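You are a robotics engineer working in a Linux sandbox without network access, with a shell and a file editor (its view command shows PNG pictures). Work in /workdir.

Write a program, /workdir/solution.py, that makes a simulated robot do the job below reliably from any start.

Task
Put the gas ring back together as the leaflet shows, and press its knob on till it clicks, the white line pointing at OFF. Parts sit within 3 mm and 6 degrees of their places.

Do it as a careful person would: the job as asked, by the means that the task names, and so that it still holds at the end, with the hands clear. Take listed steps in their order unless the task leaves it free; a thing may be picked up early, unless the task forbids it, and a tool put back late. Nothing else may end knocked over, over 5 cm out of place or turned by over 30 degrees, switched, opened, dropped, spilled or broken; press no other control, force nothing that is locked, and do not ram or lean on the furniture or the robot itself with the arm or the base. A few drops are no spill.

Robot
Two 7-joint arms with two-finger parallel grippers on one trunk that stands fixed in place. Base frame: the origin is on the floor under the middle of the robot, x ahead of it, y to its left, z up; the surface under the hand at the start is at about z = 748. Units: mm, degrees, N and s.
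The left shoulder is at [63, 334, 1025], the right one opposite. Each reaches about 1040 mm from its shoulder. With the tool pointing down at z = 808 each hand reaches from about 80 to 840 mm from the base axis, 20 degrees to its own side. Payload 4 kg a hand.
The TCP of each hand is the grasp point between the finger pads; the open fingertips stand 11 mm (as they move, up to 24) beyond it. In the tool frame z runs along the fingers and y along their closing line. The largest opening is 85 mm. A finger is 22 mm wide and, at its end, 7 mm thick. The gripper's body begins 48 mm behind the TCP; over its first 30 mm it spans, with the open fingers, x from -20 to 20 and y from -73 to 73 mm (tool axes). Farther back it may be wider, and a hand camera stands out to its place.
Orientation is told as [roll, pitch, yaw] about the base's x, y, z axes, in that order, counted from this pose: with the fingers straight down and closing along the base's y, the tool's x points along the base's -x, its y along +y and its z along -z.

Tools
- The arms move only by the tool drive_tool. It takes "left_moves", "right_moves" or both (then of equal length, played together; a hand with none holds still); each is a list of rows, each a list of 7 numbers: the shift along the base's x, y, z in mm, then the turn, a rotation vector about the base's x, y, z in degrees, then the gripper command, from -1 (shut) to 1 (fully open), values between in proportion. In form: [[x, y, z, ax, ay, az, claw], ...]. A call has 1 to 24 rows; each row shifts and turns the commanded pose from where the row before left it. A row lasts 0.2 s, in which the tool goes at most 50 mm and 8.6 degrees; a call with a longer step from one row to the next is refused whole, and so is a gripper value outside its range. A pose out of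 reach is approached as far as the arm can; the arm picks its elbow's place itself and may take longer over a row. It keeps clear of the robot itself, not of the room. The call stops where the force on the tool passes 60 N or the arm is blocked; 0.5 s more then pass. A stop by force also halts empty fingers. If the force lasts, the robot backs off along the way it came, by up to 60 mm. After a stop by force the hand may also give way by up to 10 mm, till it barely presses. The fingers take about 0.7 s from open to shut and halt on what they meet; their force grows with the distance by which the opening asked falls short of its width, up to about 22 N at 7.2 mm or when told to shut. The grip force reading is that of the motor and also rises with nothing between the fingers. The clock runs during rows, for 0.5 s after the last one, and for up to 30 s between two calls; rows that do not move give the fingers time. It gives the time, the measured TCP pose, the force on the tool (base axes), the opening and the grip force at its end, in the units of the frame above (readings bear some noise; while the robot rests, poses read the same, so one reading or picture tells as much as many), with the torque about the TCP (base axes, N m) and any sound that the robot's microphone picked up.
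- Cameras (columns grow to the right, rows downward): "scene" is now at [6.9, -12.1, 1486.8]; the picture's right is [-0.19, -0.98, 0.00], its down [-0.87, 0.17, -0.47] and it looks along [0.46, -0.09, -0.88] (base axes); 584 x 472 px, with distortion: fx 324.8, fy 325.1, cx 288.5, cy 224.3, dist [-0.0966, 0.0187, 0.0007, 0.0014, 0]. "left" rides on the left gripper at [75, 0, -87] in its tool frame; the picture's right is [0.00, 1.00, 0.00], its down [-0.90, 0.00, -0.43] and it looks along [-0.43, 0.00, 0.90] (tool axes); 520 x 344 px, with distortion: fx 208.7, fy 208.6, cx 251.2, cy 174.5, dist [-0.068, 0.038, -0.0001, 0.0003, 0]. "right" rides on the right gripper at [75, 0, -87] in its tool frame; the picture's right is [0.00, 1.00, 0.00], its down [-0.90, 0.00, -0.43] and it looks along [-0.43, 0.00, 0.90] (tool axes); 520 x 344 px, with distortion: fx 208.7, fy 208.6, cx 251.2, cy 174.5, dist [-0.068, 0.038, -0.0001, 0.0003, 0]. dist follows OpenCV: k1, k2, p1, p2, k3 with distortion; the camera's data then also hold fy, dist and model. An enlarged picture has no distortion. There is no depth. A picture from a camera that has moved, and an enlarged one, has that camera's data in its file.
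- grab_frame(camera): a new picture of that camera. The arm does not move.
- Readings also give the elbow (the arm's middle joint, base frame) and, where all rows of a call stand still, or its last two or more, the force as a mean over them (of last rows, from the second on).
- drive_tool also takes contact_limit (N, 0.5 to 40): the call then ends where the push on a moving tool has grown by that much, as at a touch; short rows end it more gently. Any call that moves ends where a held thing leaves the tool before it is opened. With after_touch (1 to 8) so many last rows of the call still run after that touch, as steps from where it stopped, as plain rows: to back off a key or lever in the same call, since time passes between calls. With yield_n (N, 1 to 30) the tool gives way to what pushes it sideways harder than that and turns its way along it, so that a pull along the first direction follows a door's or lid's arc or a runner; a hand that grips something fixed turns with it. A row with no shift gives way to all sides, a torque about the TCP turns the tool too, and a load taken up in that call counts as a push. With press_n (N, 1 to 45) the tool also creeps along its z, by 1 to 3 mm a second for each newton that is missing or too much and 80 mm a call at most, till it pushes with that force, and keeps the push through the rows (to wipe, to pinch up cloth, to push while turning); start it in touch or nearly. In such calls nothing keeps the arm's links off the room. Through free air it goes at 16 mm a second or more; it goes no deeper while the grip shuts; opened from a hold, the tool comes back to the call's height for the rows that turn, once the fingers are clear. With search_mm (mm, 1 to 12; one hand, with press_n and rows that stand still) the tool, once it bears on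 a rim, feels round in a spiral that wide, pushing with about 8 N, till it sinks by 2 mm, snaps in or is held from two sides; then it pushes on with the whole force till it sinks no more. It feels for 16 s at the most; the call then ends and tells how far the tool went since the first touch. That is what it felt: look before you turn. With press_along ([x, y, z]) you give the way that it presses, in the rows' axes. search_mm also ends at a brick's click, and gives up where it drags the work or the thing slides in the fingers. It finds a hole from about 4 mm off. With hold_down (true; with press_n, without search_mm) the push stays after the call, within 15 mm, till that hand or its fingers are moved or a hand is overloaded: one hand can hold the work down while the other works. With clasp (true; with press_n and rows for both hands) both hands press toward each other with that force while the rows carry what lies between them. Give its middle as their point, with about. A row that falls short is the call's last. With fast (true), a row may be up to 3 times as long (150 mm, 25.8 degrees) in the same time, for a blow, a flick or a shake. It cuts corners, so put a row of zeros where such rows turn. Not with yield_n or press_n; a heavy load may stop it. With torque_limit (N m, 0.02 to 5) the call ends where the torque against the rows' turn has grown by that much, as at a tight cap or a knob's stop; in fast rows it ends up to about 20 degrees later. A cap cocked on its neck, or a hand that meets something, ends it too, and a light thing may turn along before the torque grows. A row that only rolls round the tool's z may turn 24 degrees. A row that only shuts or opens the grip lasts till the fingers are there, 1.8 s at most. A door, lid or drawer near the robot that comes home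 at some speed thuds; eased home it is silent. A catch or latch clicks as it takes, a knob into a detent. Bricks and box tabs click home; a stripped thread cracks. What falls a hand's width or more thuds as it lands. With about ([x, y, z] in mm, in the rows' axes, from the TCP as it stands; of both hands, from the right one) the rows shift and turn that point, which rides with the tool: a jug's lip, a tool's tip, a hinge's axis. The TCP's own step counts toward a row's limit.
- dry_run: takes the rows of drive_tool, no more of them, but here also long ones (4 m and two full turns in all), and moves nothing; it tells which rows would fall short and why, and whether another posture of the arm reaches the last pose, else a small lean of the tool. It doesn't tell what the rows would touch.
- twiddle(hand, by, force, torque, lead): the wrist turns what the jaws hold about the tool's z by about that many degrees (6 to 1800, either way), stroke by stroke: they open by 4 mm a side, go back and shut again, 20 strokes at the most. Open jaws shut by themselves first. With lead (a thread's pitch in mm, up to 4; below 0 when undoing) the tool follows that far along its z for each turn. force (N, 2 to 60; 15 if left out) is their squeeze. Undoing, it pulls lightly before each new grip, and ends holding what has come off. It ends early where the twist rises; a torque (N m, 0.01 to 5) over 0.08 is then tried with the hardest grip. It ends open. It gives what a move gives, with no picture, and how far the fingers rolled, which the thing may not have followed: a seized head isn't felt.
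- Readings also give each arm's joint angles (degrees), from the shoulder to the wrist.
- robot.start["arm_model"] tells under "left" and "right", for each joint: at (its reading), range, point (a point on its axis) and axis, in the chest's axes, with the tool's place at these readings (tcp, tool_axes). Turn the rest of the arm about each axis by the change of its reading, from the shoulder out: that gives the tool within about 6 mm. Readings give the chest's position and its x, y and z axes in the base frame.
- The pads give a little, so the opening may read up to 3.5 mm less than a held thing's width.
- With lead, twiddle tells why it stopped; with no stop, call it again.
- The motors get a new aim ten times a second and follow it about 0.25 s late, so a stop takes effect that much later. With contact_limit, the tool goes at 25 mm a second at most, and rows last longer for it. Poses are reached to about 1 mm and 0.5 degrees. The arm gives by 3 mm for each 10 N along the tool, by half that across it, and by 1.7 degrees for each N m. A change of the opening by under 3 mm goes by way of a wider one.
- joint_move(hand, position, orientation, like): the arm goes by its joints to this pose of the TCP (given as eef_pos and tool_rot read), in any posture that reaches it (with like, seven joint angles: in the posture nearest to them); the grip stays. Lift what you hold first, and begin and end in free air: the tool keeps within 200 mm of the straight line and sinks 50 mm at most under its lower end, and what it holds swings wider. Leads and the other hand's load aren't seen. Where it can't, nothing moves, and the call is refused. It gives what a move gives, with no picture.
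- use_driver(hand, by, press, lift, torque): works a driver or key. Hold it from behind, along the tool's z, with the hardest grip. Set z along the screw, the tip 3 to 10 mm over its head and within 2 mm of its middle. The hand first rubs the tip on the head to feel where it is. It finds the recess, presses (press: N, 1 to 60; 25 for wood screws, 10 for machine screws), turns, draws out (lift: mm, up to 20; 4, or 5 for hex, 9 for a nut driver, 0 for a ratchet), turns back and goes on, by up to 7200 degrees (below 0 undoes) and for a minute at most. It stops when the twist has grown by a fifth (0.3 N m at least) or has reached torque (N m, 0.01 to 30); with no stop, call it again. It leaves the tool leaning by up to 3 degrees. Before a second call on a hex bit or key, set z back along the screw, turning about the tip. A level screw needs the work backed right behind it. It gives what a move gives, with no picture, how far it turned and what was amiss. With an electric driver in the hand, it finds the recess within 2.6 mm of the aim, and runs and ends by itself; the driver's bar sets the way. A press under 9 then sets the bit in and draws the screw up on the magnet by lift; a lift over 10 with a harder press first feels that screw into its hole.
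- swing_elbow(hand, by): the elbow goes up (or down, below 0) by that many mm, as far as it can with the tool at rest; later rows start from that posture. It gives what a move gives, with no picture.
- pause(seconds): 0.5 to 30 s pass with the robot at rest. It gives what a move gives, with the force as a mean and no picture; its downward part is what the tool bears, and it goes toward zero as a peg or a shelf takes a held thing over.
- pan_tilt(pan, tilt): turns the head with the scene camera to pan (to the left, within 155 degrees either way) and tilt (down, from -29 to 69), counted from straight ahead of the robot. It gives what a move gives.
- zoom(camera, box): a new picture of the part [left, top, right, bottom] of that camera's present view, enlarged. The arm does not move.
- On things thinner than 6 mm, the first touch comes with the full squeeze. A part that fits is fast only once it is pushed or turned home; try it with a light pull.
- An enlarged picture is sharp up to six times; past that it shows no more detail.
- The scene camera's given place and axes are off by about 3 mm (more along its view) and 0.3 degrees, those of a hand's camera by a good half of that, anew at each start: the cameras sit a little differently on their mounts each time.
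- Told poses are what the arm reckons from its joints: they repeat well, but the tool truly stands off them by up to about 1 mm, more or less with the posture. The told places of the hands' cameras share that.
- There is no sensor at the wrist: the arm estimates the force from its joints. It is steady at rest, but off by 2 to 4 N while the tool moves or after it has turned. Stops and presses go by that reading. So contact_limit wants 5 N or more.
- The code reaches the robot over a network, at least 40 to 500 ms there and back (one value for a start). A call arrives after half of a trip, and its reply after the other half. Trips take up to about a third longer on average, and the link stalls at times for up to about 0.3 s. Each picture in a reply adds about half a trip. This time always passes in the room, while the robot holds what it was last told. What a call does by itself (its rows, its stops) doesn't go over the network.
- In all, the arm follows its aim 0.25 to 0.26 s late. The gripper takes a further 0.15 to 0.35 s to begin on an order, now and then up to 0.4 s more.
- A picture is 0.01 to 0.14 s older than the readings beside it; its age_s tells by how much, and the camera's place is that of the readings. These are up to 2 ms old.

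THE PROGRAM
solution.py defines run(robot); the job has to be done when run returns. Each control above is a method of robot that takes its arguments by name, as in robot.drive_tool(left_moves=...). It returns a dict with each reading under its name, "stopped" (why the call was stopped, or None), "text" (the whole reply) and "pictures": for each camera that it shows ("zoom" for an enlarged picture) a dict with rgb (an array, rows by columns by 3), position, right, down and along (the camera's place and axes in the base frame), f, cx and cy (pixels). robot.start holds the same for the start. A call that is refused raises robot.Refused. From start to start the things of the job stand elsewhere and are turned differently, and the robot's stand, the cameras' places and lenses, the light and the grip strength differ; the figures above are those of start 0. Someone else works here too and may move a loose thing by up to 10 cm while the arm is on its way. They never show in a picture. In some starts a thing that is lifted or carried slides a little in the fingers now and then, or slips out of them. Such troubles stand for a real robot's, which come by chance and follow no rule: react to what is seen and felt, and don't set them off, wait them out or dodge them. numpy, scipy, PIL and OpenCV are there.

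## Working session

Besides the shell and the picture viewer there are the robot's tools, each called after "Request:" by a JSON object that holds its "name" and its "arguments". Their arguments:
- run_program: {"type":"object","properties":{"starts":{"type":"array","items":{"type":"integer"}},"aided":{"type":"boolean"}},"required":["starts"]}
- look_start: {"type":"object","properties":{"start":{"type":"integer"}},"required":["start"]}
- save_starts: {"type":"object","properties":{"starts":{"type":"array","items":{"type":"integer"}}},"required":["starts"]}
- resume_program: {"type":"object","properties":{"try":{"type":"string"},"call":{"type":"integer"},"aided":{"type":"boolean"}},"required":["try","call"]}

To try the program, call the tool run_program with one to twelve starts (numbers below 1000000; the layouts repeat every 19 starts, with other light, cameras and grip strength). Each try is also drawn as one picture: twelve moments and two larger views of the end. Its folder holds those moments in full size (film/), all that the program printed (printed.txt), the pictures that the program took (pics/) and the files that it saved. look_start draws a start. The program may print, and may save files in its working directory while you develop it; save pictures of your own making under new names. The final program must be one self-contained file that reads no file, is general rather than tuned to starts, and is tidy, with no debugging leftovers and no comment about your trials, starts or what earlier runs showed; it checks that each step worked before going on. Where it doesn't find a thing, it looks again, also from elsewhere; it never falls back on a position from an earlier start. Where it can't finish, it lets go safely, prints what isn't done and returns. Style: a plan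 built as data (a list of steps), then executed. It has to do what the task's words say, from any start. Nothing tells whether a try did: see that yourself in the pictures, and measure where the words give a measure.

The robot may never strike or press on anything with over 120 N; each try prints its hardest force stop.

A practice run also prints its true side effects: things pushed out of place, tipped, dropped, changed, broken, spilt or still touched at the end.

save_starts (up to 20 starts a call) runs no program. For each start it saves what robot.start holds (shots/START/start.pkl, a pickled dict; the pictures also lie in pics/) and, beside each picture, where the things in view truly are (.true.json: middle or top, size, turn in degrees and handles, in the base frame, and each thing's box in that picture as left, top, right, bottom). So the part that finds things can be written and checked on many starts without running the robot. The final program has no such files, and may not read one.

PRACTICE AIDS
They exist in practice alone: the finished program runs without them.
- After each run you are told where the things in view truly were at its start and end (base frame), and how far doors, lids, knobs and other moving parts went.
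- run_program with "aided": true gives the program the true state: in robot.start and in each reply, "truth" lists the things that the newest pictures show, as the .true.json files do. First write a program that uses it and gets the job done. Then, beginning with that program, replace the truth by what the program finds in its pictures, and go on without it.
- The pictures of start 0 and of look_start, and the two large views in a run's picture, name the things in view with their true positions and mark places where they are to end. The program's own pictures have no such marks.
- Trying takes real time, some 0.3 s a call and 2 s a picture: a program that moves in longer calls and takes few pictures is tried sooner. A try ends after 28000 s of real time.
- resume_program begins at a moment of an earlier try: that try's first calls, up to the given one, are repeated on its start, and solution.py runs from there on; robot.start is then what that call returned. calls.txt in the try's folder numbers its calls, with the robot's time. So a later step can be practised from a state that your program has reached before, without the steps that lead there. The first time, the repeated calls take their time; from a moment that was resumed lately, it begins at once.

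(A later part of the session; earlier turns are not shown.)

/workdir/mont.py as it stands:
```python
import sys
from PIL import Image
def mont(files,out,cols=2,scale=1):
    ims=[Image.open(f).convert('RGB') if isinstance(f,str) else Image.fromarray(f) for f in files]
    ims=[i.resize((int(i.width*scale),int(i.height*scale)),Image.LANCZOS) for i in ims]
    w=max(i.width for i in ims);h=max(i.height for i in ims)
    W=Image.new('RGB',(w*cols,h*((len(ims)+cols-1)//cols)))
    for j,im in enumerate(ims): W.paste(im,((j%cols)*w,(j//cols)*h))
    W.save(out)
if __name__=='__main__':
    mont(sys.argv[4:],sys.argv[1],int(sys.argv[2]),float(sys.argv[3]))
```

```bash
cd /workdir && sed -n 1,330p src/e_job.py
```

```text
# ------------------------------------------------------------------------------------- job

BODY_TOP = TABLE_Z + BOARD_HEIGHT + BODY_HEIGHT
SURE, LIKELY = 0.5, 0.38                         # how well edges must match
APPROACH, ATTEMPTS = 60.0, 6


@dataclass(frozen=True, eq=False)
class Move:
    """A way to carry out a step."""
    hand: Hand
    grip: Grip
    turn: float          # which of the part's like-looking turns it gets on the seat


@dataclass
class Load:
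    """A part in the fingers."""
    part: Part
    move: Move
    held: np.ndarray     # its pose in the tool frame
    source: np.ndarray   # the tool's pose when it was gripped


def backed(tool, way=APPROACH):
    return tool @ shift(z=-way)


def crowding(obstacles, tool, grip):
    """How near the gripper comes to the obstacles at this pose and on the way to it."""
    opened = gripper_points(grip.opening)
    points = np.vstack([gripper_points(grip.width), opened, opened[::3] - 25 * Z])
    gaps = obstacles.distance(apply(tool, points))
    near = np.maximum(1 - gaps / 10, 0) ** 2
    return np.inf if gaps.min() < 0.7 else 0.15 * near.sum() + 3 * near.max()


class Job:
    def __init__(self, robot):
        self.robot = robot
        self.hands = [Hand(robot, "left"), Hand(robot, "right")]
        self.body = self.board = self.leaflet = None
        self.loose = {}                          # part: pose in the base frame
        self.placed = {}                         # part: pose in the body's frame
        self.hints = {}                          # part: where it was last seen or let go
        self.scene_error = np.zeros(3)           # from the head camera's places to the hands'
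        self.prepared = False
        self.load = None

    # ------------------------------------------------------------------------- the world

    def assembly(self):
        return Shape((BODY, np.eye(4)), *[(part.shape, pose) for part, pose in self.placed.items()])

    def obstacles(self, but=None):
        things = [(part.shape, pose) for part, pose in self.loose.items() if part is not but]
        if self.leaflet is not None:
            things.append((LEAFLET, self.leaflet))
        return Shape((self.assembly(), self.body), *things)

    def over_ground(self, points):
        """How far each point is from the table and the board."""
        heights = points[:, 2] - TABLE_Z
        if self.board is None:
            return heights
        return np.minimum(heights, BOARD.distance(apply(inv(self.board), points)))

    def grounded(self, part, pose, way):
        """The pose moved a little along that way, so that the part rests on the ground."""
        for depth in centred(14, 0.5):
            lowered = nudged(pose, way * depth / -way[2])
            if self.over_ground(apply(lowered, part.shape.edges[:, :3])).min() < 0.6:
                return lowered
        return pose

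    def seat(self, step, angle=0.0):
        """The part's place in the base frame, centred on the part that carries it."""
        centre = self.placed[step.on][:2, 3] if step.on else (0, 0)
        return self.body @ shift(*centre) @ step.seat @ turn(Z * angle)

    # ------------------------------------------------------------------ the head camera

    def scene(self, points):
        camera = nudged(camera_pose(self.lens), self.scene_error)
        picture = enlarge(self.robot, "scene", self.lens, camera, points)
        return View(picture["rgb"], nudged(camera_pose(picture), self.scene_error), picture["f"],
                    (picture["cx"], picture["cy"]))

    def survey(self, wanted):
        """With the arms out of the way, find the body and all that is not yet on it."""
        for hand in self.hands:
            hand.rest()
        self.hints.update(self.loose)
        self.loose = {}
        for pan, tilt in ((0, 58), (-25, 52), (25, 52), (0, 68)):
            self.robot.pan_tilt(pan=pan, tilt=tilt)
            self.lens = self.robot.grab_frame(camera="scene")["pictures"]["scene"]
            if self.find_furniture():
                self.find_parts(wide=pan != 0)
                if wanted in self.loose:
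                    return
        raise Setback(f"the {wanted.name if self.body is not None else 'gas ring'} is not in sight")

    def find_furniture(self):
        """Find the body, the board under it and the leaflet behind it."""
        view = self.scene(np.vstack([lattice((150, 800), (-650, 650), [TABLE_Z]),
                                     lattice([1000], (-400, 400), [1020])]))

        def search(shape, middle, turns, reach, grain, cover=None):
            offsets = lattice(*[centred(way, 1.3 * grain) for way in reach], [0])
            poses = scan(shape, [middle @ turn(Z * angle) for angle in turns], offsets, view, grain,
                         cover, keep=6)
            found = best_fit(shape, poses, view, cover, grain, (10, 10, 0.1, 0.1, 0.1, 5))
            return found.pose if found.match > LIKELY and found.seen > 0.3 else None

        body = search(self.assembly(), shift(520, 0, BODY_TOP), range(0, 360, 4), (240, 330), 5)
        if body is None:
            return False
        self.body, cover = at_height(body, BODY_TOP), Shape((self.assembly(), body))
        x, y, _ = apply(body, (-35, 0, 0))
        board = search(BOARD, shift(x, y, TABLE_Z + BOARD_HEIGHT), centred(20, 1), (150, 150), 5, cover)
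        self.board = self.board if board is None else at_height(board, TABLE_Z + BOARD_HEIGHT)
        leaflet = search(LEAFLET, shift(x + 240, y, TABLE_Z), centred(30, 2), (160, 240), 7, cover)
        self.leaflet = self.leaflet if leaflet is None else leaflet
        return True

    def find_parts(self, wide):
        """Look closely at what has a missing part's colour and size, till each is found."""
        x, y, _ = apply(self.body, (-35, 0, 0))
        depth, length = (330, 750) if wide else (260, 560)
        tiles = [self.scene(lattice((x - depth, x + depth), (y + side - 260, y + side + 260), [TABLE_Z]))
                 for side in np.linspace(260 - length, length - 260, 4 if wide else 3)]
        places = lattice(x + centred(depth, 5), y + centred(length, 5), [TABLE_Z + 9])
        on_body = BODY.distance(apply(inv(self.body), places + 30 * Z)) < 0
        places[on_body, 2] = BODY_TOP + 4
        for part in SEARCH_ORDER:
            if part in self.placed or part in self.loose:
                continue
            cover = self.obstacles()
            candidates = np.reshape(spots(tiles, places, part.probe, 25), (-1, 3))
            hidden = cover.hides(candidates + Z * 12, tiles[0].eye, 5 * (part.radius < 40))
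            guesses = [shift(*place) for place in candidates[~hidden][:4]]
            guesses[:0] = [self.hints[part]] if part in self.hints else []
            best = Sighting(None, LIKELY, 0)
            for guess in guesses:
                view = self.scene(part.surround(guess, 30))
                found = part.locate(view, guess, cover, 13)
                if found.match > best.match and found.seen > 0.3:
                    best = found
                if best.match > SURE:
                    break
            if best.pose is not None:
                self.loose[part] = self.grounded(part, best.pose, best.pose[:3, 3] - tiles[0].eye)

    # ----------------------------------------------------------------- the hand cameras

    def measure_body(self, hand, around, cover=None, reach=0.0):
        """Measure the body with what is on it, in a picture of the place around that point."""
        assembly = self.assembly()
        points = apply(self.body, np.vstack([compass(12) * 112, compass(8) * 45 + around]))
        view, _ = hand.look(points)
        for way, turns, grain in ((reach, [0], 2.0), (130, centred(36, 2), 3.5)):
            offsets = lattice(centred(way, grain), centred(way, grain), [0])
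            poses = [self.body] + scan(assembly, [self.body @ turn(Z * angle) for angle in turns],
                                       offsets, view, grain, cover, keep=2 * (way > 0))
            found = best_fit(assembly, poses, view, cover, 0.7 * grain, (8, 8, 3, 0.3, 0.3, 3))
            if found.match > LIKELY and found.seen > 0.025:
                moved = norm(difference(found.pose, self.body)[0])
                self.body = found.pose
                return moved
        raise Setback("the gas ring is not where it was")

    def measure_loose(self, hand, part, guess):
        view, _ = hand.look(part.surround(guess, 22))
        found = part.locate(view, guess, self.obstacles(part), 14, depth=8)
        if found.match < LIKELY or found.seen < 0.25:
            raise Setback(f"the {part.name} is not where it was")
        return found.pose

    def measure_near(self, hand, part, guess):
        """The part's pose in or just before the fingers, and the tool's pose at that moment."""
        view, tool = hand.look(part.surround(guess, 10))
        found = part.follow(view, guess, self.obstacles(part), tool)
        if found.match < LIKELY:
            raise Setback(f"the {part.name} is not between the fingers as it should be")
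        return found.pose, tool

    def prepare(self):
        """Calibrate the hand cameras, and the head camera against one of them."""
        for hand in self.hands:
            if hand.mount is MOUNT:
                hand.calibrate()
        over = shift(*apply(self.body, (-40, 0, 0))[:2], CRUISE_HEIGHT)
        hand = min(self.hands, key=lambda h: norm(over[:3, 3] - h.shoulder + (0, 100 * -h.sign, 0)))
        hand.move(*self.route(hand, over @ turn(Z * (180 + hand.bearing(over @ DOWN))) @ DOWN))
        before = self.body
        if self.measure_body(hand, (*SHAFT, 0), reach=16) < 16:
            error = difference(self.body, before)[0] * (1, 1, 0)
            self.scene_error = self.scene_error + error
            self.loose = {part: nudged(pose, error) for part, pose in self.loose.items()}
            self.board, self.leaflet = (pose if pose is None else nudged(pose, error)
                                        for pose in (self.board, self.leaflet))
        self.prepared = True

    # ------------------------------------------------------------------------- planning

    def route(self, hand, goal, load=None):
        """Goals for going up, across and down, clear of everything."""
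        points, start = gripper_points(FULL_OPENING)[::2], hand.aim
        lowest = max(goal[2, 3], start[2, 3] + 30 if load else CRUISE_HEIGHT)
        if load:
            points = np.vstack([points, apply(load.held, load.part.shape.edges[::3, :3])])
        obstacles = self.obstacles()
        for rise, back in sorted(product(range(0, 181, 15), (0, 60, 120)), key=sum):
            first = at_height(start, max(lowest + rise, start[2, 3]))
            across = [first, at_height(goal, lowest + rise)]
            if back:
                across[1:1] = [nudged(pose, -X * back) for pose in across]
            poses = [pose for pose in hand.path(across, 25, 12) if pose[2, 3] > lowest + rise - 0.1]
            if all(obstacles.distance(apply(pose, points)).min() > 14 for pose in poses):
                return across + [goal]
        raise Setback("there is no clear way for the arm")

    def hover(self, step, height):
        """The tool's pose with the held part that high over its seat."""
        return nudged(self.seat(step, self.load.move.turn), Z * height) @ inv(self.load.held)

    def moves(self, step, failed):
        """The ways to do the step, with the easiest and roomiest first."""
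        part = step.part
        pose = self.grounded(part, self.loose[part], -Z)
        obstacles = self.obstacles(part)
        turns = np.arange(0, 360, part.period or 15)

        def effort(hand, grip):
            tool = pose @ grip.tool
            step, spin = difference(backed(tool), hand.aim)
            return (grip.cost + max(hand.strain(tool), hand.strain(backed(tool)))
                    + min((norm(step) + norm(spin)) / 40, 1)
                    + sum(1.5 for other, before in failed
                          if other is hand and norm(difference(tool, before)[1]) < 25))

        picks = [(effort(hand, grip), hand, grip) for hand, grip in product(self.hands, part.grips)]
        found, bound = [], np.inf
        for cost, hand, grip in sorted(picks, key=lambda pick: pick[0]):
            if cost >= bound or len(found) > 300:
                break
            tool = pose @ grip.tool
            if self.over_ground(apply(tool, gripper_points(grip.width))).min() < 0.5:
                continue
            cost += crowding(obstacles, tool, grip)
            seats = [(hand.strain(backed(self.seat(step, angle) @ grip.tool, 45)), angle) for angle in turns]
            for strain, angle in sorted(seats)[:8]:
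                if cost + strain < bound:
                    total = cost + strain + crowding(obstacles, self.seat(step, angle) @ grip.tool, grip)
                    found += [(total, Move(hand, grip, angle))] * bool(total < np.inf)
                    bound = min(bound, total + 6)
        return [move for _, move in sorted(found, key=lambda entry: entry[0])]

    def choose(self, step, failed):
        """The best move that the arm can really make."""
        tried = []
        for move in self.moves(step, failed):
            tool = self.loose[step.part] @ move.grip.tool
            if any(hand is move.hand and norm(difference(tool, other)[1]) < 14 for hand, other in tried):
                continue
            tried.append((move.hand, tool))
            for hand in self.hands:
                if hand is not move.hand:
                    hand.rest()
            end = self.seat(step, move.turn) @ move.grip.tool
            top = end[2, 3] + 50
            goals = self.route(move.hand, backed(tool)) + [tool, at_height(tool, top), at_height(end, top), end]
            if move.hand.reaches(goals):
                return move
            if len(tried) > 25:
                break
        raise Setback(f"neither hand can grip the {step.part.name} and bring it to its place")

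    # --------------------------------------------------------------------------- acting

    def pick(self, step, failed):
        part = step.part
        for _ in range(4):
            move, expected = self.choose(step, failed), self.loose[part]
            hand, grip = move.hand, move.grip
            goal = backed(expected @ grip.tool)
            hand.opening = grip.opening
            near = norm(difference(goal, hand.pose)[0]) < 30 and norm(difference(goal, hand.pose)[1]) < 30
            hand.move(*([goal] if near else self.route(hand, goal)))
            self.loose[part] = self.measure_loose(hand, part, expected)
            offset, spin = difference(self.loose[part], expected)
            if norm(offset) < 9 and norm(spin) < 7:
                break
        goal = self.loose[part] @ grip.tool
        failed.append((hand, goal))
        hand.move(backed(goal, 35), stride=15)
        for _ in range(3):
            if hand.feel(goal, 4, 10) < 2.5:
                break
        pose, tool = self.measure_near(hand, part, self.loose[part])
        self.loose[part] = pose
        offset, spin = difference(pose @ grip.tool, tool)
        if norm(offset) > 6 or norm(spin) > 8:
            raise Setback(f"the fingers did not get round the {part.name}")
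        if norm(offset) > 1.0:
            hand.feel(nudged(hand.aim, difference(pose @ grip.tool, hand.aim)[0]), 2, 10)
        held = inv(hand.pose) @ pose
        hand.open_to(0)
        if not hand.holds(grip):
            raise Setback(f"the fingers missed the {part.name}")
        self.load = Load(part, move, held, hand.aim)
        self.hints[part] = self.loose.pop(part)

    def gauge(self, step):
        """Measure the held part and the body; return how far the part is from its seat."""
        load, hand = self.load, self.load.move.hand
        if not hand.holds(load.move.grip):
            raise Setback(f"the {step.part.name} slipped out of the fingers")
        pose, tool = self.measure_near(hand, step.part, hand.pose @ load.held)
        load.held = inv(tool) @ pose
        self.measure_body(hand, step.seat[:3, 3], Shape((step.part.shape, pose)))
        return self.misfit(step, pose)

    def misfit(self, step, pose):
        """The part's way from its seat: sideways, upward, in tilt and in turn."""
        seat = self.seat(step)
        local = inv(seat) @ step.part.aligned(pose, seat)
        return norm(local[:2, 3]), local[2, 3], angle_between(local[:3, 2], Z), abs(heading(local))
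```

```bash
cd /workdir && sed -n 331,800p src/e_job.py; cat src/z_debug.py; cat lg.sh ctx.sh build.sh
```

```text
    def line_up(self, step):
        """Bring the held part right over its seat."""
        hand, grip = self.load.move.hand, self.load.move.grip
        for height in (7, 5, 3.5, 2.5):
            if angle_between(inv(self.load.held)[:3, 2], grip.tool[:3, 2]) > 16:
                raise Setback(f"the {step.part.name} has swivelled in the fingers")
            hand.move(self.hover(step, step.entry + height), stride=10)
            aside, _, tilt, twist = self.gauge(step)
            if aside < 0.6 and tilt < 1.2 and twist < 0.5 * 98 / (step.part.radius + 40):
                return

    def lower(self, step, height):
        """Lower the held part till it touches; return whether it got that near to its seat."""
        hand, before = self.load.move.hand, np.inf
        for _ in range(3):
            left = hand.feel(self.hover(step, height), 1.5, 8)
            if left < 3 or left > before - 2 or self.gauge(step)[2] > 4:
                break
            before = left
        return left < 3

    def press_home(self, step):
        """Press the held part on, harder each time, till it clicks."""
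        hand = self.load.move.hand
        for force in step.press:
            hand.feel(self.hover(step, -0.55 * force), 1.2, force)
            if hand.heard:
                return True
        return False

    def place(self, step):
        hand, part = self.load.move.hand, step.part
        hand.move(nudged(hand.aim, 20 * Z), stride=7)
        high = self.hover(step, max(step.entry + 18, 48 - step.seat[2, 3]))
        hand.move(*self.route(hand, high, self.load), stride=25)
        self.gauge(step)
        for _ in range(4):
            self.line_up(step)
            if step.press:
                home = self.lower(step, 4) and self.press_home(step)
            else:
                home = self.lower(step, -0.8)
            aside, up, tilt, _ = self.gauge(step)
            if home and aside < 2 and up < 2 and tilt < 3.5:
                return self.let_go()
            hand.move(nudged(hand.aim, Z * (step.entry + 8 - up)), stride=5)
            self.gauge(step)
        raise Setback(f"the {part.name} does not go onto its seat")

    def let_go(self):
        load, hand = self.load, self.load.move.hand
        self.loose[load.part], self.load = hand.pose @ load.held, None
        hand.open_to(load.move.grip.opening)
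        hand.move(backed(hand.aim, 12), stride=4)
        hand.move(backed(hand.aim, 35), stride=12)

    def check(self, step, hand):
        """Look whether the part sits in its place, and count it to the assembly if so."""
        part = step.part
        pose = self.loose[part] = self.measure_near(hand, part, self.loose[part])[0]
        self.measure_body(hand, step.seat[:3, 3], Shape((part.shape, pose)))
        aside, up, tilt, twist = self.misfit(step, pose)
        if aside > 2.5 or not -4.5 < up < 2.2 or tilt > 3.5 or twist > 4:
            raise Setback(f"the {part.name} does not sit right")
        local = inv(self.body) @ self.loose.pop(part)
        self.placed[part] = shift(*local[:2, 3], step.seat[2, 3]) @ turn(Z * heading(local))

    def put_back(self):
        """Set a part that is still held down where it came from."""
        if self.load:
            hand = self.load.move.hand
            if hand.holds(self.load.move.grip):
                hand.move(*self.route(hand, nudged(self.load.source, 30 * Z), self.load), stride=25)
                hand.feel(self.load.source, 2, 8)
                self.let_go()
            self.load = None

    def carry_out(self, step):
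        failed = []
        for attempt in range(ATTEMPTS):
            try:
                if attempt or step.part not in self.loose:
                    self.put_back()
                    self.survey(step.part)
                if not self.prepared:
                    self.prepare()
                self.pick(step, failed)
                hand = self.load.move.hand
                self.place(step)
                self.check(step, hand)
                return True
            except Setback as setback:
                print(f"{step.part.name}: {setback}")
        return False


def run(robot):
    job = Job(robot)
    for step in PLAN:
        if not job.carry_out(step):
            break
    try:
        job.put_back()
        for hand in job.hands:
            hand.rest()
    except Setback as setback:
        print(setback)
    missing = [step.part.name for step in PLAN if step.part not in job.placed]
    print("Not done: " + ", ".join(missing) if missing else "The gas ring is put together.")


# ---- development only
import time as _time, pickle as _pickle, sys as _sys, os as _os
np.set_printoptions(precision=2, suppress=True, linewidth=200)
_LOG = open('log.txt', 'w'); _N = [0]; _REC = []; _T = [0.0]
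def _log(*a):
    print(f'[{_T[0]:6.1f}]', *a, file=_LOG); _LOG.flush()
def _draw(view, items, cover=None):
    im = cv2.resize(view.rgb.astype(np.uint8), None, fx=1.5, fy=1.5, interpolation=cv2.INTER_CUBIC)
    for shape, pose in items:
        pts = exposed(shape, pose, view, cover)[0]
        for u, v in (view.project(pts) + .5) * 1.5 - .5:
            cv2.circle(im, (int(round(u * 8)), int(round(v * 8))), 6, (255, 0, 0), -1, cv2.LINE_AA, 3)
    return im
def _att(t): return round(attitude(t)[0]), np.rint(attitude(t)[1][:2])
def _ps(p): return f'{p[:3,3]} yaw {heading(p):.1f} tilt {angle_between(p[:3,2],Z):.1f}'
def _save(tag, view, shape, found, cover, guess=None):
    _N[0] += 1; name = f'v{_N[0]:03d}_{tag}'.replace(' ', '_')
    _os.makedirs('dbg', exist_ok=True)
    cv2.imwrite(f'dbg/{name}.jpg', _draw(view, [(shape, found.pose)], cover)[..., ::-1])
    _pickle.dump(dict(rgb=view.rgb.astype(np.uint8), camera=view.camera, focal=view.focal, centre=view.centre, screen=view.screen.__dict__,
                      cover=cover and cover.__dict__, shape=shape.__dict__, pose=found.pose, guess=guess, match=found.match, seen=found.seen), open(f'dbg/{name}.pkl', 'wb'))
    _log('  see', name, f'match {found.match:.2f} seen {found.seen:.2f}', _ps(found.pose), *(() if guess is None else ('d', *difference(found.pose, guess))))
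def _wrap(cls, name):
    def deco(f):
        orig = getattr(cls, name)
        setattr(cls, name, lambda *a, **k: f(orig, *a, **k))
    return deco
_IN = [0]
@_wrap(Part, 'locate')
def _(o, self, view, guess, cover, *a, **k):
    _IN[0] += 1; r = o(self, view, guess, cover, *a, **k); _IN[0] -= 1; _save('locate ' + self.name, view, self.shape, r, cover, guess); return r
@_wrap(Part, 'follow')
def _(o, self, view, guess, cover, *a, **k):
    _IN[0] += 1; r = o(self, view, guess, cover, *a, **k); _IN[0] -= 1; _save('follow ' + self.name, view, self.shape, r, cover, guess); return r
_best_fit = best_fit
def best_fit(shape, poses, view, cover, *a, **k):
    r = _best_fit(shape, poses, view, cover, *a, **k)
    if not _IN[0]: _save('thing', view, shape, r, cover, poses[0] if len(poses) else None)
    return r
@_wrap(Hand, 'drive')
def _(o, self, poses, **k):
    r = o(self, poses, **k); _T[0] = self.reading['t']
    extra = {a: b for a, b in self.reading.items() if not a.startswith(('left', 'right', 'chest', 'head ', 'stopped')) and a not in ('t', 'text', 'pictures', 'stopped', 'truth')}
    _log(self.side[0], len(poses) - 1, k or '', 'at', self.pose[:3, 3], 'err', *difference(self.pose, poses[-1]), 'F', self.read('wrist_force'), 'w', self.read('grip_width'),
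         'q', np.rint(self.read('joint angles')).astype(int).tolist(), f'tw {self.twist(self.pose):.0f}', f"elb {self.read('elbow')[2]:.0f}", extra or '', (r or '')[:70])
    return r
@_wrap(Hand, 'reaches')
def _(o, self, goals):
    r = o(self, goals)
    if not r: _log('  dry run', self.side, goals[-4][:3, 3], attitude(goals[-4]), self.robot.dry_run(**{f"{self.side}_moves": self.rows(self.path(goals, 1000, 70))})['text'][:400])
    return r
@_wrap(Hand, 'calibrate')
def _(o, self):
    r = o(self); _log('calibrate', self.side, r, *difference(self.mount, MOUNT)); return r
@_wrap(Job, 'choose')
def _(o, self, step, *a):
    t = _time.process_time(); m = o(self, step, *a); tool = self.loose[step.part] @ m.grip.tool; end = self.seat(step, m.turn) @ m.grip.tool
    _log('MOVE', step.part.name, m.hand.side, f'gripcost {m.grip.cost:.1f} w {m.grip.width}', 'pick', tool[:3, 3], *_att(tool), f'strain {m.hand.strain(tool):.1f} crowd {crowding(self.obstacles(step.part), tool, m.grip):.1f}',
         'place', *_att(end), f'strain {m.hand.strain(end):.1f} crowd {crowding(self.obstacles(step.part), end, m.grip):.1f} cpu {_time.process_time() - t:.1f}')
    return m
@_wrap(Job, 'misfit')
def _(o, self, step, pose, *a):
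    r = o(self, step, pose, *a); _log('  misfit', _sys._getframe(2).f_code.co_name, _sys._getframe(3).f_code.co_name, step.part.name, np.array(r)); return r
_si = Setback.__init__
def _init(self, *a): _log('SETBACK', *a); _si(self, *a)
Setback.__init__ = _init
#!/bin/bash
# lg.sh RUN [from-pattern] : compact log
grep -v -E 'see v[0-9]+_thing match .* seen (1.00|0.9[01]) .*tilt 0.0' runs/$1/log.txt | sed -E 's/ +/ /g; s/\[ /[/g; s/ \]/]/g; s/q \[[^]]*\] //' | cut -c1-${W:-210}
#!/bin/bash
# ctx.sh RUN pattern before after
W=${W:-190} ./lg.sh $1 | grep -v 'thing match' | grep -B${3:-6} -A${4:-0} -E "$2" | sed -E 's/ elb [0-9]+//; s/\{.contact_limit.: ([0-9]+)\}/cl\1/'
#!/bin/bash
cd /workdir
if [ "$1" = final ]; then cat src/[a-e]_*.py > solution.py; else cat src/[a-e]_*.py src/z_debug.py $2 > solution.py; fi
python -m py_compile solution.py && wc -l solution.py
```

View /workdir/start0/pics/000_scene.png

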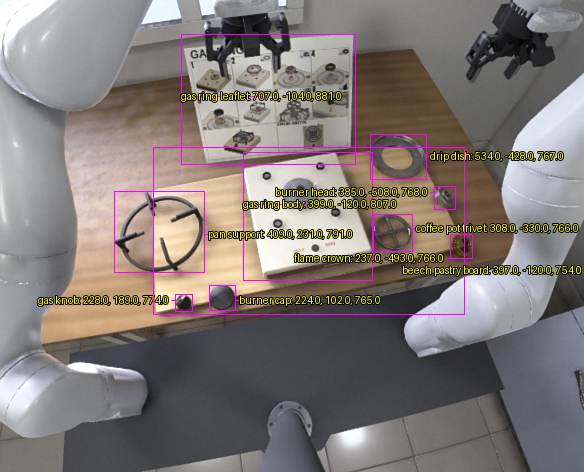

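```bash
cd /workdir && ls runs | tail -30; ls dev; cat dev/load.py; ls runs/010_start9 runs/010_start9/dbg | head -120; cat runs/010_start9/printed.txt
```

```text
005_start1
006_start1
007_start0
007_start12
007_start13
007_start14
007_start15
007_start17
007_start2
007_start4
007_start6
007_start7
007_start8
007_start9
008_start1
009_start1
009_start2
009_start3
010_start0
010_start10
010_start11
010_start12
010_start13
010_start3
010_start4
010_start5
010_start6
010_start7
010_start8
010_start9
load.py
m1.py
m2.py
m3.py
m4.py
m5.py
m6.py
meas.py
t1.py
t10.py
t11.py
t12.py
t13.py
t2.py
t3.py
t4.py
t5.py
t6.py
t7.py
t8.py
t9.py
import sys,pickle,glob,time,json
sys.path.insert(0,'/workdir')
from mont import mont
import os
for f in sorted(glob.glob('/workdir/src/[ab]_*.py')): exec(compile(open(f).read(),f,'exec'))
np.set_printoptions(precision=2,suppress=True,linewidth=160)
def V(p,screen=None): return View(p['rgb'],camera_pose(p),p['f'],(p['cx'],p['cy']),screen)
def draw(view,items,up=1,cover=None):
    im=cv2.resize(view.rgb.astype(np.uint8),None,fx=up,fy=up,interpolation=cv2.INTER_CUBIC)
    for k,(shape,pose) in enumerate(items):
        pts=exposed(shape,pose,view,cover)[0]
        if not len(pts): continue
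        for u,v in (view.project(pts)+.5)*up-.5:
            cv2.circle(im,(int(round(u*8)),int(round(v*8))),6,[(255,0,0),(0,255,0),(0,255,255),(255,0,255),(255,255,0)][k%5],-1,cv2.LINE_AA,3)
    return im
STARTS=[0,2,4,6,7,8,9,12,13,14,15,17]
def D(s): return pickle.load(open(f'/workdir/runs/007_start{s}/out.pkl','rb'))
import inspect
NAMES={'body':'gas ring body','dish':'drip dish','head':'burner head','crown':'flame crown','cap':'burner cap','support':'pan support','trivet':'coffee pot trivet','knob':'gas knob'}
HEIGHT=dict(dish=13.5,head=22,crown=17,cap=11,support=62,trivet=12,knob=28)
def true_pose(name,truth):
    t=[t for t in truth if t['name']==NAMES[name]][0]; c=np.array(t['centre'],float)
    if name=='body': return shift(c[0],c[1],820)@turn(Z*(t['yaw']+90))@shift(27)
    T=shift(*c)@turn(Z*(t['yaw']+{'support':45,'knob':90}.get(name,0)))@shift(-8.5 if name=='head' else 0,0,-HEIGHT[name]/2)
    return T
def LOG(r): return pickle.load(open(f'/workdir/runs/{r}_start1/log.pkl','rb'))
def allpts(shape,pose,eye):
    eye=apply(inv(pose),eye); e=shape.edges; rods=e[e[:,9]>0]; t,r=rods[:,3:6],rods[:,9:10]
    s=eye-rods[:,:3]; s-=t*(s*t).sum(1,keepdims=True); d=np.maximum(norm(s,axis=1,keepdims=True),r+1e-6)
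    rows=[e[e[:,9]==0]]; ok=[np.ones(len(rows[0]),bool)]
    for side in(-1,1):
        n=(s*r+side*np.cross(t,s)*np.sqrt(d**2-r**2))/d**2; g=rods.copy(); g[:,:3]+=r*n; rows.append(g); ok.append((n*rods[:,6:9]).sum(1)>=.7*norm(rods[:,6:9],axis=1))
    rows=np.vstack(rows); ok=np.concatenate(ok)&~shape.hides(rows[:,:3],eye)
    return apply(pose,rows[:,:3]),rows[:,3:6]@pose[:3,:3].T,rows[:,10],ok
def tune(build,free,views,poses,blurs=(2.5,1.5,1.2,1,1,1),sd=(.7,.3),dims=None):
    """each view has its own pose, tied to the given one by sd"""
    fn=getattr(build,'__wrapped__',build)
    dims={**{k:p.default for k,p in inspect.signature(fn).parameters.items()},**(dims or {})}; d0=dict(dims); poses=list(poses); p0=list(poses); k=len(free); n=len(views)
    for b in blurs:
      for it in range(3):
        sh=fn(**dims); alts=[fn(**{**dims,f:dims[f]+.01}) for f in free]
        A=np.zeros((k+6*n,)*2); g=np.zeros(k+6*n)
        for j,f in enumerate(free): A[j,j]=1/2**2; g[j]=(d0[f]-dims[f])/2**2
        for i,(v,T) in enumerate(zip(views,poses)):
            P,t,w,ok=allpts(sh,T,v.eye); ok&=v.shows(P)&~v.screen.hides(P,v.eye,1.5)
            px=v.project(P[ok]); N=v.normals(P[ok],t[ok]); ways,sure=v.nearest_edges(px,N,b)
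            J=np.zeros((ok.sum(),k+6*n))
            for j,a in enumerate(alts): J[:,j]=((v.project(allpts(a,T,v.eye)[0][ok])-px)*N).sum(1)/.01
            for j in range(6):
                e=np.zeros(6);e[j]=.01; J[:,k+6*i+j]=((v.project(apply(nudged(T,e[:3],e[3:])@inv(T),P[ok]))-px)*N).sum(1)/.01
            W=w[ok]*sure/(sure+.2)/(2*b)**2; A+=J.T@(J*W[:,None]); g+=J.T@(W*ways)
            s=1/np.repeat(sd,3)**2; ix=k+6*i+np.arange(6); A[ix,ix]+=s; g[ix]+=s*np.concatenate(difference(p0[i],T))
        x=np.linalg.solve(A,g)
        for j,f in enumerate(free): dims[f]+=x[j]
        poses=[nudged(T,x[k+6*i:k+6*i+3],x[k+6*i+3:k+6*i+6]) for i,T in enumerate(poses)]
    C=np.sqrt(np.diag(inv(A)))
    print({f:(round(d0[f],2),round(float(dims[f]),2),round(float(C[j]),2)) for j,f in enumerate(free)})
    return fn(**dims),poses
MOUNT=shift(75,0,-87)@turn(Y*-25.5)@turn(Z*90)
runs/010_start9:
calls.txt
dbg
film
film.png
log.txt
pics
printed.txt
solution.py

runs/010_start9/dbg:
v001_thing.jpg
v001_thing.pkl
v002_thing.jpg
v002_thing.pkl
v003_thing.jpg
v003_thing.pkl
v004_locate_drip_dish.jpg
v004_locate_drip_dish.pkl
v005_locate_pan_support.jpg
v005_locate_pan_support.pkl
v006_locate_flame_crown.jpg
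v006_locate_flame_crown.pkl
v007_locate_burner_head.jpg
v007_locate_burner_head.pkl
v008_locate_burner_head.jpg
v008_locate_burner_head.pkl
v009_locate_trivet.jpg
v009_locate_trivet.pkl
v010_locate_trivet.jpg
v010_locate_trivet.pkl
v011_locate_trivet.jpg
v011_locate_trivet.pkl
v012_locate_trivet.jpg
v012_locate_trivet.pkl
v013_locate_burner_cap.jpg
v013_locate_burner_cap.pkl
v014_locate_knob.jpg
v014_locate_knob.pkl
v015_thing.jpg
v015_thing.pkl
v016_locate_drip_dish.jpg
v016_locate_drip_dish.pkl
v017_follow_drip_dish.jpg
v017_follow_drip_dish.pkl
v018_follow_drip_dish.jpg
v018_follow_drip_dish.pkl
v019_thing.jpg
v019_thing.pkl
v020_follow_drip_dish.jpg
v020_follow_drip_dish.pkl
v021_thing.jpg
v021_thing.pkl
v022_follow_drip_dish.jpg
v022_follow_drip_dish.pkl
v023_thing.jpg
v023_thing.pkl
v024_follow_drip_dish.jpg
v024_follow_drip_dish.pkl
v025_thing.jpg
v025_thing.pkl
v026_locate_burner_head.jpg
v026_locate_burner_head.pkl
v027_follow_burner_head.jpg
v027_follow_burner_head.pkl
v028_follow_burner_head.jpg
v028_follow_burner_head.pkl
v029_thing.jpg
v029_thing.pkl
v030_follow_burner_head.jpg
v030_follow_burner_head.pkl
v031_thing.jpg
v031_thing.pkl
v032_follow_burner_head.jpg
v032_follow_burner_head.pkl
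v033_thing.jpg
v033_thing.pkl
v034_follow_burner_head.jpg
v034_follow_burner_head.pkl
v035_thing.jpg
v035_thing.pkl
v036_follow_burner_head.jpg
v036_follow_burner_head.pkl
v037_thing.jpg
v037_thing.pkl
v038_follow_burner_head.jpg
v038_follow_burner_head.pkl
v039_thing.jpg
v039_thing.pkl
v040_follow_burner_head.jpg
v040_follow_burner_head.pkl
v041_thing.jpg
v041_thing.pkl
v042_locate_flame_crown.jpg
v042_locate_flame_crown.pkl
v043_follow_flame_crown.jpg
v043_follow_flame_crown.pkl
v044_follow_flame_crown.jpg
v044_follow_flame_crown.pkl
v045_thing.jpg
v045_thing.pkl
v046_follow_flame_crown.jpg
v046_follow_flame_crown.pkl
v047_thing.jpg
v047_thing.pkl
v048_follow_flame_crown.jpg
v048_follow_flame_crown.pkl
v049_thing.jpg
v049_thing.pkl
v050_follow_flame_crown.jpg
v050_follow_flame_crown.pkl
v051_thing.jpg
v051_thing.pkl
v052_follow_flame_crown.jpg
v052_follow_flame_crown.pkl
v053_thing.jpg
v053_thing.pkl
v054_follow_flame_crown.jpg
v054_follow_flame_crown.pkl
v055_thing.jpg
trivet: the trivet is not in sight
trivet: the trivet is not in sight
trivet: the trivet is not in sight
trivet: the trivet is not in sight
trivet: the trivet is not in sight
trivet: the trivet is not in sight
Not done: trivet, knob
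```

```bash
cd /workdir && ls runs/010_start9/pics | head -20; grep -n 'trivet' runs/010_start9/log.txt | head -20 | cut -c1-200; python mont.py /tmp/m.png 3 0.6 runs/010_start9/pics/00[1-9]*.png | tail -1; cat mont.py
```

```text
000_left.json
000_left.png
000_right.json
000_right.png
000_scene.json
000_scene.png
008_scene.json
008_scene.png
009_zoom.json
009_zoom.png
010_zoom.json
010_zoom.png
011_zoom.json
011_zoom.png
012_zoom.json
012_zoom.png
013_zoom.json
013_zoom.png
015_zoom.json
015_zoom.png
11:[  16.9]   see v009_locate_trivet match 0.05 seen 0.72 [626.09 364.12 756.7 ] yaw -11.0 tilt 12.7 d [-12.29   7.5   -0.3 ] [  9.08  -8.93 -10.96]
12:[  16.9]   see v010_locate_trivet match 0.06 seen 0.66 [572.55 364.3  757.83] yaw -15.6 tilt 15.4 d [-15.83 -12.32   0.83] [-11.98   9.83 -15.55]
13:[  16.9]   see v011_locate_trivet match 0.06 seen 0.91 [442.3  222.39 756.47] yaw -25.9 tilt 8.3 d [-1.09 10.77 -0.53] [ -0.77   8.32 -25.86]
14:[  16.9]   see v012_locate_trivet match 0.11 seen 0.88 [ 376.34 -125.44  759.57] yaw 0.7 tilt 17.5 d [-14.54  12.94   2.57] [ 1.03 17.45  0.7 ]
179:[ 277.7]   see v079_locate_trivet match 0.18 seen 0.62 [674.96  85.77 825.47] yaw 27.0 tilt 21.5 d [-1.73  5.89  0.47] [-3.22 21.46 26.7 ]
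180:[ 277.7]   see v080_locate_trivet match 0.20 seen 0.70 [558.28  76.64 826.52] yaw 26.5 tilt 22.4 d [-13.41  -8.25   1.52] [14.23 17.62 26.13]
181:[ 277.7]   see v081_locate_trivet match 0.18 seen 0.58 [559.9   26.97 826.75] yaw -24.5 tilt 19.6 d [-6.79  2.08  1.75] [-17.17   9.72 -24.3 ]
182:[ 277.7]   see v082_locate_trivet match 0.17 seen 0.59 [653.69   2.95 825.54] yaw 32.6 tilt 17.4 d [9.51 3.07 0.54] [15.25  8.77 32.37]
187:[ 277.7]   see v087_locate_trivet match 0.24 seen 0.44 [691.27  66.85 824.49] yaw -28.4 tilt 21.4 d [12.59 -9.34 -0.51] [  1.54  21.57 -28.04]
188:[ 277.7]   see v088_locate_trivet match 0.18 seen 0.52 [647.73   3.98 826.09] yaw 36.2 tilt 17.1 d [4.05 2.79 1.09] [ 9.84 14.31 35.95]
189:[ 277.7]   see v089_locate_trivet match 0.18 seen 0.71 [557.82  73.54 826.75] yaw 30.8 tilt 18.7 d [-18.36  -5.14   1.75] [11.61 14.93 30.5 ]
190:[ 277.7]   see v090_locate_trivet match 0.19 seen 0.49 [560.05  25.51 825.38] yaw -28.3 tilt 15.3 d [-6.13  1.82  0.38] [-15.45   0.9  -28.12]
194:[ 277.7]   see v094_locate_trivet match 0.18 seen 0.64 [565.87  74.54 823.33] yaw 7.3 tilt 16.9 d [-5.97 -5.43 -1.67] [ 7.81 14.95  7.21]
195:[ 277.7]   see v095_locate_trivet match 0.17 seen 0.53 [651.53   2.71 824.2 ] yaw 37.3 tilt 15.9 d [ 7.19  2.74 -0.8 ] [ 8.74 13.6  37.03]
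196:[ 277.7]   see v096_locate_trivet match 0.18 seen 0.57 [676.25  86.51 825.29] yaw 28.2 tilt 19.9 d [-3.09  9.05  0.29] [-1.73 20.07 27.91]
197:[ 277.7]   see v097_locate_trivet match 0.19 seen 0.51 [560.59  25.84 825.96] yaw -24.6 tilt 16.7 d [-6.25  0.87  0.96] [-16.79   1.24 -24.46]
201:[ 277.7]   see v101_locate_trivet match 0.19 seen 0.56 [675.21  86.27 824.75] yaw 29.0 tilt 20.0 d [-1.44  6.26 -0.25] [-2.57 20.03 28.66]
202:[ 277.7]   see v102_locate_trivet match 0.16 seen 0.64 [566.11  76.01 824.19] yaw 0.9 tilt 16.8 d [-5.54 -6.51 -0.81] [ 7.34 15.1   0.87]
203:[ 277.7]   see v103_locate_trivet match 0.10 seen 0.61 [652.45  -5.1  824.86] yaw 38.4 tilt 7.6 d [ 8.31 -7.61 -0.14] [ 7.17  2.96 38.3 ]
204:[ 277.7]   see v104_locate_trivet match 0.18 seen 0.49 [559.52  24.33 824.78] yaw -26.5 tilt 17.4 d [-7.13  1.82 -0.22] [-17.2    3.26 -26.26]
import sys
from PIL import Image
def mont(files,out,cols=2,scale=1):
    ims=[Image.open(f).convert('RGB') if isinstance(f,str) else Image.fromarray(f) for f in files]
    ims=[i.resize((int(i.width*scale),int(i.height*scale)),Image.LANCZOS) for i in ims]
    w=max(i.width for i in ims);h=max(i.height for i in ims)
    W=Image.new('RGB',(w*cols,h*((len(ims)+cols-1)//cols)))
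    for j,im in enumerate(ims): W.paste(im,((j%cols)*w,(j//cols)*h))
    W.save(out)
if __name__=='__main__':
    mont(sys.argv[4:],sys.argv[1],int(sys.argv[2]),float(sys.argv[3]))
```

```bash
cd /workdir && W=200 ./ctx.sh 010_start6 'SETBACK' 22 1 | head -70
```

```text
[86.7] r 24 at [505.9 135.54 897.39] err [-0.3 -0.32 -0.5] [0.04 -0.07 -0.16] F [-3.1, -1.4, -0.8] w 55.6 tw 27 
[86.7] see v025_follow_burner_head match 0.67 seen 0.74 [506.34 135.36 874.09] yaw -57.7 tilt 0.2 d [1.16 -0.19 0.57] [0.08 0.09 32.68]
[86.7] misfit gauge place burner head [1.63 43.7 0.1 32.24]
[89.3] r 6 at [505.36 136.94 888.19] err [0.13 0.38 0.11] [-0.04 0.15 0.4] F [-1.4, -2.1, -1.7] w 55.6 tw -4 
[89.3] see v027_follow_burner_head match 0.75 seen 0.69 [505.3 136.87 864.39] yaw -52.9 tilt 0.2 d [0.09 0.19 -0.11] [-0.18 0.06 36.69]
[89.3] misfit gauge line_up burner head [0.44 33.48 0.27 37.08]
[91.8] r 6 at [505.75 137.12 886.8] err [0.56 0.31 0.2] [-0.12 0.1 0.29] F [-2.4, -0.8, -1.6] w 55.6 tw -41 
[91.8] see v029_follow_burner_head match 0.73 seen 0.74 [505.39 137.27 863.04] yaw -122.5 tilt 0.3 d [-0.08 0.27 -0.06] [0.33 0.04 -32.81]
[91.8] misfit gauge line_up burner head [0.86 33.01 0.66 32.55]
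[94.4] r 6 at [504.93 137.92 884.22] err [0.15 0.65 0.06] [-0.15 0.12 -0.24] F [-1.8, -1.5, -4.2] w 55.6 tw -9 
[94.4] see v031_follow_burner_head match 0.74 seen 0.73 [505.06 137.51 860.52] yaw -90.4 tilt 0.8 d [0.06 -0.13 -0.06] [-0.24 -0.17 -0.2]
[94.4] misfit gauge line_up burner head [0.8 29.56 0.75 0.36]
[96.0] r 1 at [504.64 137.6 884.71] err [-0.25 0.6 0.56] [-0.19 -0.43 0.07] F [-3.3, 0.2, -1.9] w 55.6 tw -9 
[96.0] see v033_follow_burner_head match 0.74 seen 0.70 [504.83 137.23 860.87] yaw -69.7 tilt 0.7 d [0.04 -0.19 -0.14] [-0.17 0.04 20.19]
[96.0] misfit gauge line_up burner head [0.54 29.77 0.48 20.27]
[101.6] r 21 cl8 at [506.57 137.45 861.09] err [1.42 0.59 7.05] [-0.35 -0.44 2.42] F [3.1, -0.4, 1.4] w 54.8 tw -26 stopped in row 21 (right hand): the force on the tool chan
[101.6] see v035_follow_burner_head match 0.75 seen 0.64 [506.13 136.97 836.91] yaw -75.6 tilt 0.7 d [-0.44 -0.25 -0.43] [-0.25 1.25 12.03]
[101.6] misfit gauge lower burner head [1.34 6.77 1.37 14.45]
[104.2] r 9 cl8 at [511.62 137.55 860.46] err [6.71 0.79 7.12] [0.07 -0.09 6.3] F [1.2, 1.5, -2.2] w 55.2 tw -34 stopped in row 6 (right hand): the force on the tool changed 
[104.2] see v037_follow_burner_head match 0.74 seen 0.61 [505.19 136.24 836.07] yaw -119.5 tilt 3.3 d [-6.48 -1.25 -0.38] [-1.25 3.93 -35.83]
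[104.2] misfit gauge place burner head [0.85 6.28 4.6 29.58]
[107.0] r 7 at [511.43 137.25 890.06] err [6.36 0.34 0.72] [0.38 -1.61 -9.36] F [-0.3, 0.4, -2.4] w 55.2 tw -34 
[107.0] SETBACK the right hand did not get there: out of reach
[113.3] r 25 at [456.53 -284.55 803.36] err [-0.42 -0.47 0.33] [-0.16 -0.08 -0.07] F [0.7, 1.2, -1.8] w 55.2 tw -46 
--
[193.5] misfit gauge place flame crown [0.89 24.7 0.33 0.]
[195.2] r 2 at [506.52 136.75 882.66] err [0.06 0.91 -0.08] [0.09 -0.2 -0.27] F [-2.5, 0.4, -1.0] w 58.0 tw -102 
[195.2] see v062_follow_flame_crown match 0.70 seen 0.97 [505.14 138.71 858.42] yaw -15.3 tilt 0.8 d [0.16 -0.38 0.13] [0.05 0.03 -0.]
[195.2] misfit gauge line_up flame crown [0.23 13.2 0.31 0.]
[198.6] r 10 cl8 at [507.29 136.03 870.84] err [0.71 -0.02 2.08] [0.4 -0.3 -0.27] F [-0.2, -0.7, 3.2] w 58.0 tw -102 
[198.6] see v064_follow_flame_crown match 0.68 seen 0.90 [505.63 138.72 846.46] yaw -15.2 tilt 0.2 d [-0.17 0.29 -0.05] [0.64 0.24 0.03]
[198.6] misfit gauge place flame crown [0.88 0.88 1.22 0.]
[200.5] r 1 at [507.31 136.02 868.96] err [0.59 -0.03 -0.22] [-0.2 0.26 -0.3] F [-1.2, -0.3, 1.1] w 71.2 tw -102 
[202.1] r 5 at [508.11 134.32 880.76] err [0.26 -0.11 -0.22] [-0.16 0.21 -0.24] F [0.2, 0.9, 0.7] w 71.2 tw -102 
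[203.6] r 3 at [510.91 129.12 915.16] err [0.02 -0.6 -0.33] [-0.13 0.16 -0.19] F [0.1, 1.1, 0.7] w 71.2 tw -102 
[203.6] see v066_follow_flame_crown match 0.63 seen 0.91 [505.52 138.93 846.19] yaw -15.2 tilt 0.1 d [-0.15 0.25 -0.26] [0.09 -0.17 -0.]
[203.6] misfit check carry_out flame crown [0.92 0.96 1.26 0.]
[209.9] r 22 at [379.91 -579.45 1049.58] err [-0.09 0.55 -0.42] [0.03 -0.28 -0.1] F [1.2, 0.7, -0.2] w 71.2 tw -0 
[209.9] MOVE burner cap left gripcost 1.3 w 56.9 pick [323.3 305.71 783.85] 150 [4. 9.] strain 0.7 crowd 0.1 place -135 [-8. 7.] strain 0.9 crowd 2.5 cpu 0.5
[214.3] l 15 at [331.62 301.17 843.16] err [-0.79 -0.71 0.13] [-0.12 -0.05 -0.08] F [-0.6, -1.4, -0.1] w 70.4 tw -21 
[214.3] see v068_locate_burner_cap match 0.80 seen 1.00 [320.69 310.46 758.93] yaw -0.0 tilt 0.2 d [0.47 3.53 -1.4] [1.46 -0. -0.]
[215.8] l 2 at [329.18 304.81 816.39] err [0.09 -0.72 -0.48] [-0.11 0.14 0.02] F [-1.0, -1.1, -0.2] w 70.4 tw -20 
[218.3] l 9 cl10 at [323.18 308.51 782.09] err [-0.6 -0.13 -0.32] [-0.16 0.05 -0.08] F [0.0, 1.5, 0.6] w 70.4 tw -20 
[218.3] see v069_follow_burner_cap match 0.79 seen 1.00 [320.62 310.64 759.18] yaw -0.0 tilt 0.2 d [-0.07 0.18 0.25] [-0.2 0.09 -0.04]
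[220.4] l 1 at [323.73 308.76 782.56] err [0.08 0.14 0.22] [-0.05 -0.01 0.02] F [-0.1, 0.5, 0.2] w 56.0 tw -20 
[221.7] l 3 at [323.63 308.56 802.76] err [-0.04 -0.09 0.37] [-0.04 -0.01 -0.09] F [-1.8, -0.8, -3.3] w 56.0 tw -20 
[223.6] l 18 at [326.53 305.46 904.16] err [-181.74 163.8 -0.09] [1.1 -1.54 -73.81] F [-0.4, 0.8, -2.3] w 0.0 tw -19 stopped in row 7 (left hand): the held thing left the tool; the comman
[223.6] SETBACK the left hand did not get there: stopped in row 7 (left hand): the held thing left the tool; the commanded pose is now the measured one
[226.9] l 13 at [378.63 581.26 1049.16] err [-1.37 1.26 -0.84] [-0.23 0.46 -0.] F [0.5, -1.2, -1.8] w 0.0 tw 0 
```

```bash
cd /workdir && python mont.py /tmp/m.png 3 0.65 runs/010_start6/dbg/v02[3579]_follow*.jpg runs/010_start6/dbg/v03[13]_follow*.jpg; python mont.py /tmp/m2.png 2 1.0 runs/010_start9/pics/00[89]*.png runs/010_start9/pics/01[0-3]*.png; ls runs/010_start6/dbg | sed -n 40,62p
```

```text
v020_thing.pkl
v021_follow_drip_dish.jpg
v021_follow_drip_dish.pkl
v022_thing.jpg
v022_thing.pkl
v023_locate_burner_head.jpg
v023_locate_burner_head.pkl
v024_follow_burner_head.jpg
v024_follow_burner_head.pkl
v025_follow_burner_head.jpg
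v025_follow_burner_head.pkl
v026_thing.jpg
v026_thing.pkl
v027_follow_burner_head.jpg
v027_follow_burner_head.pkl
v028_thing.jpg
v028_thing.pkl
v029_follow_burner_head.jpg
v029_follow_burner_head.pkl
v030_thing.jpg
v030_thing.pkl
v031_follow_burner_head.jpg
v031_follow_burner_head.pkl
```

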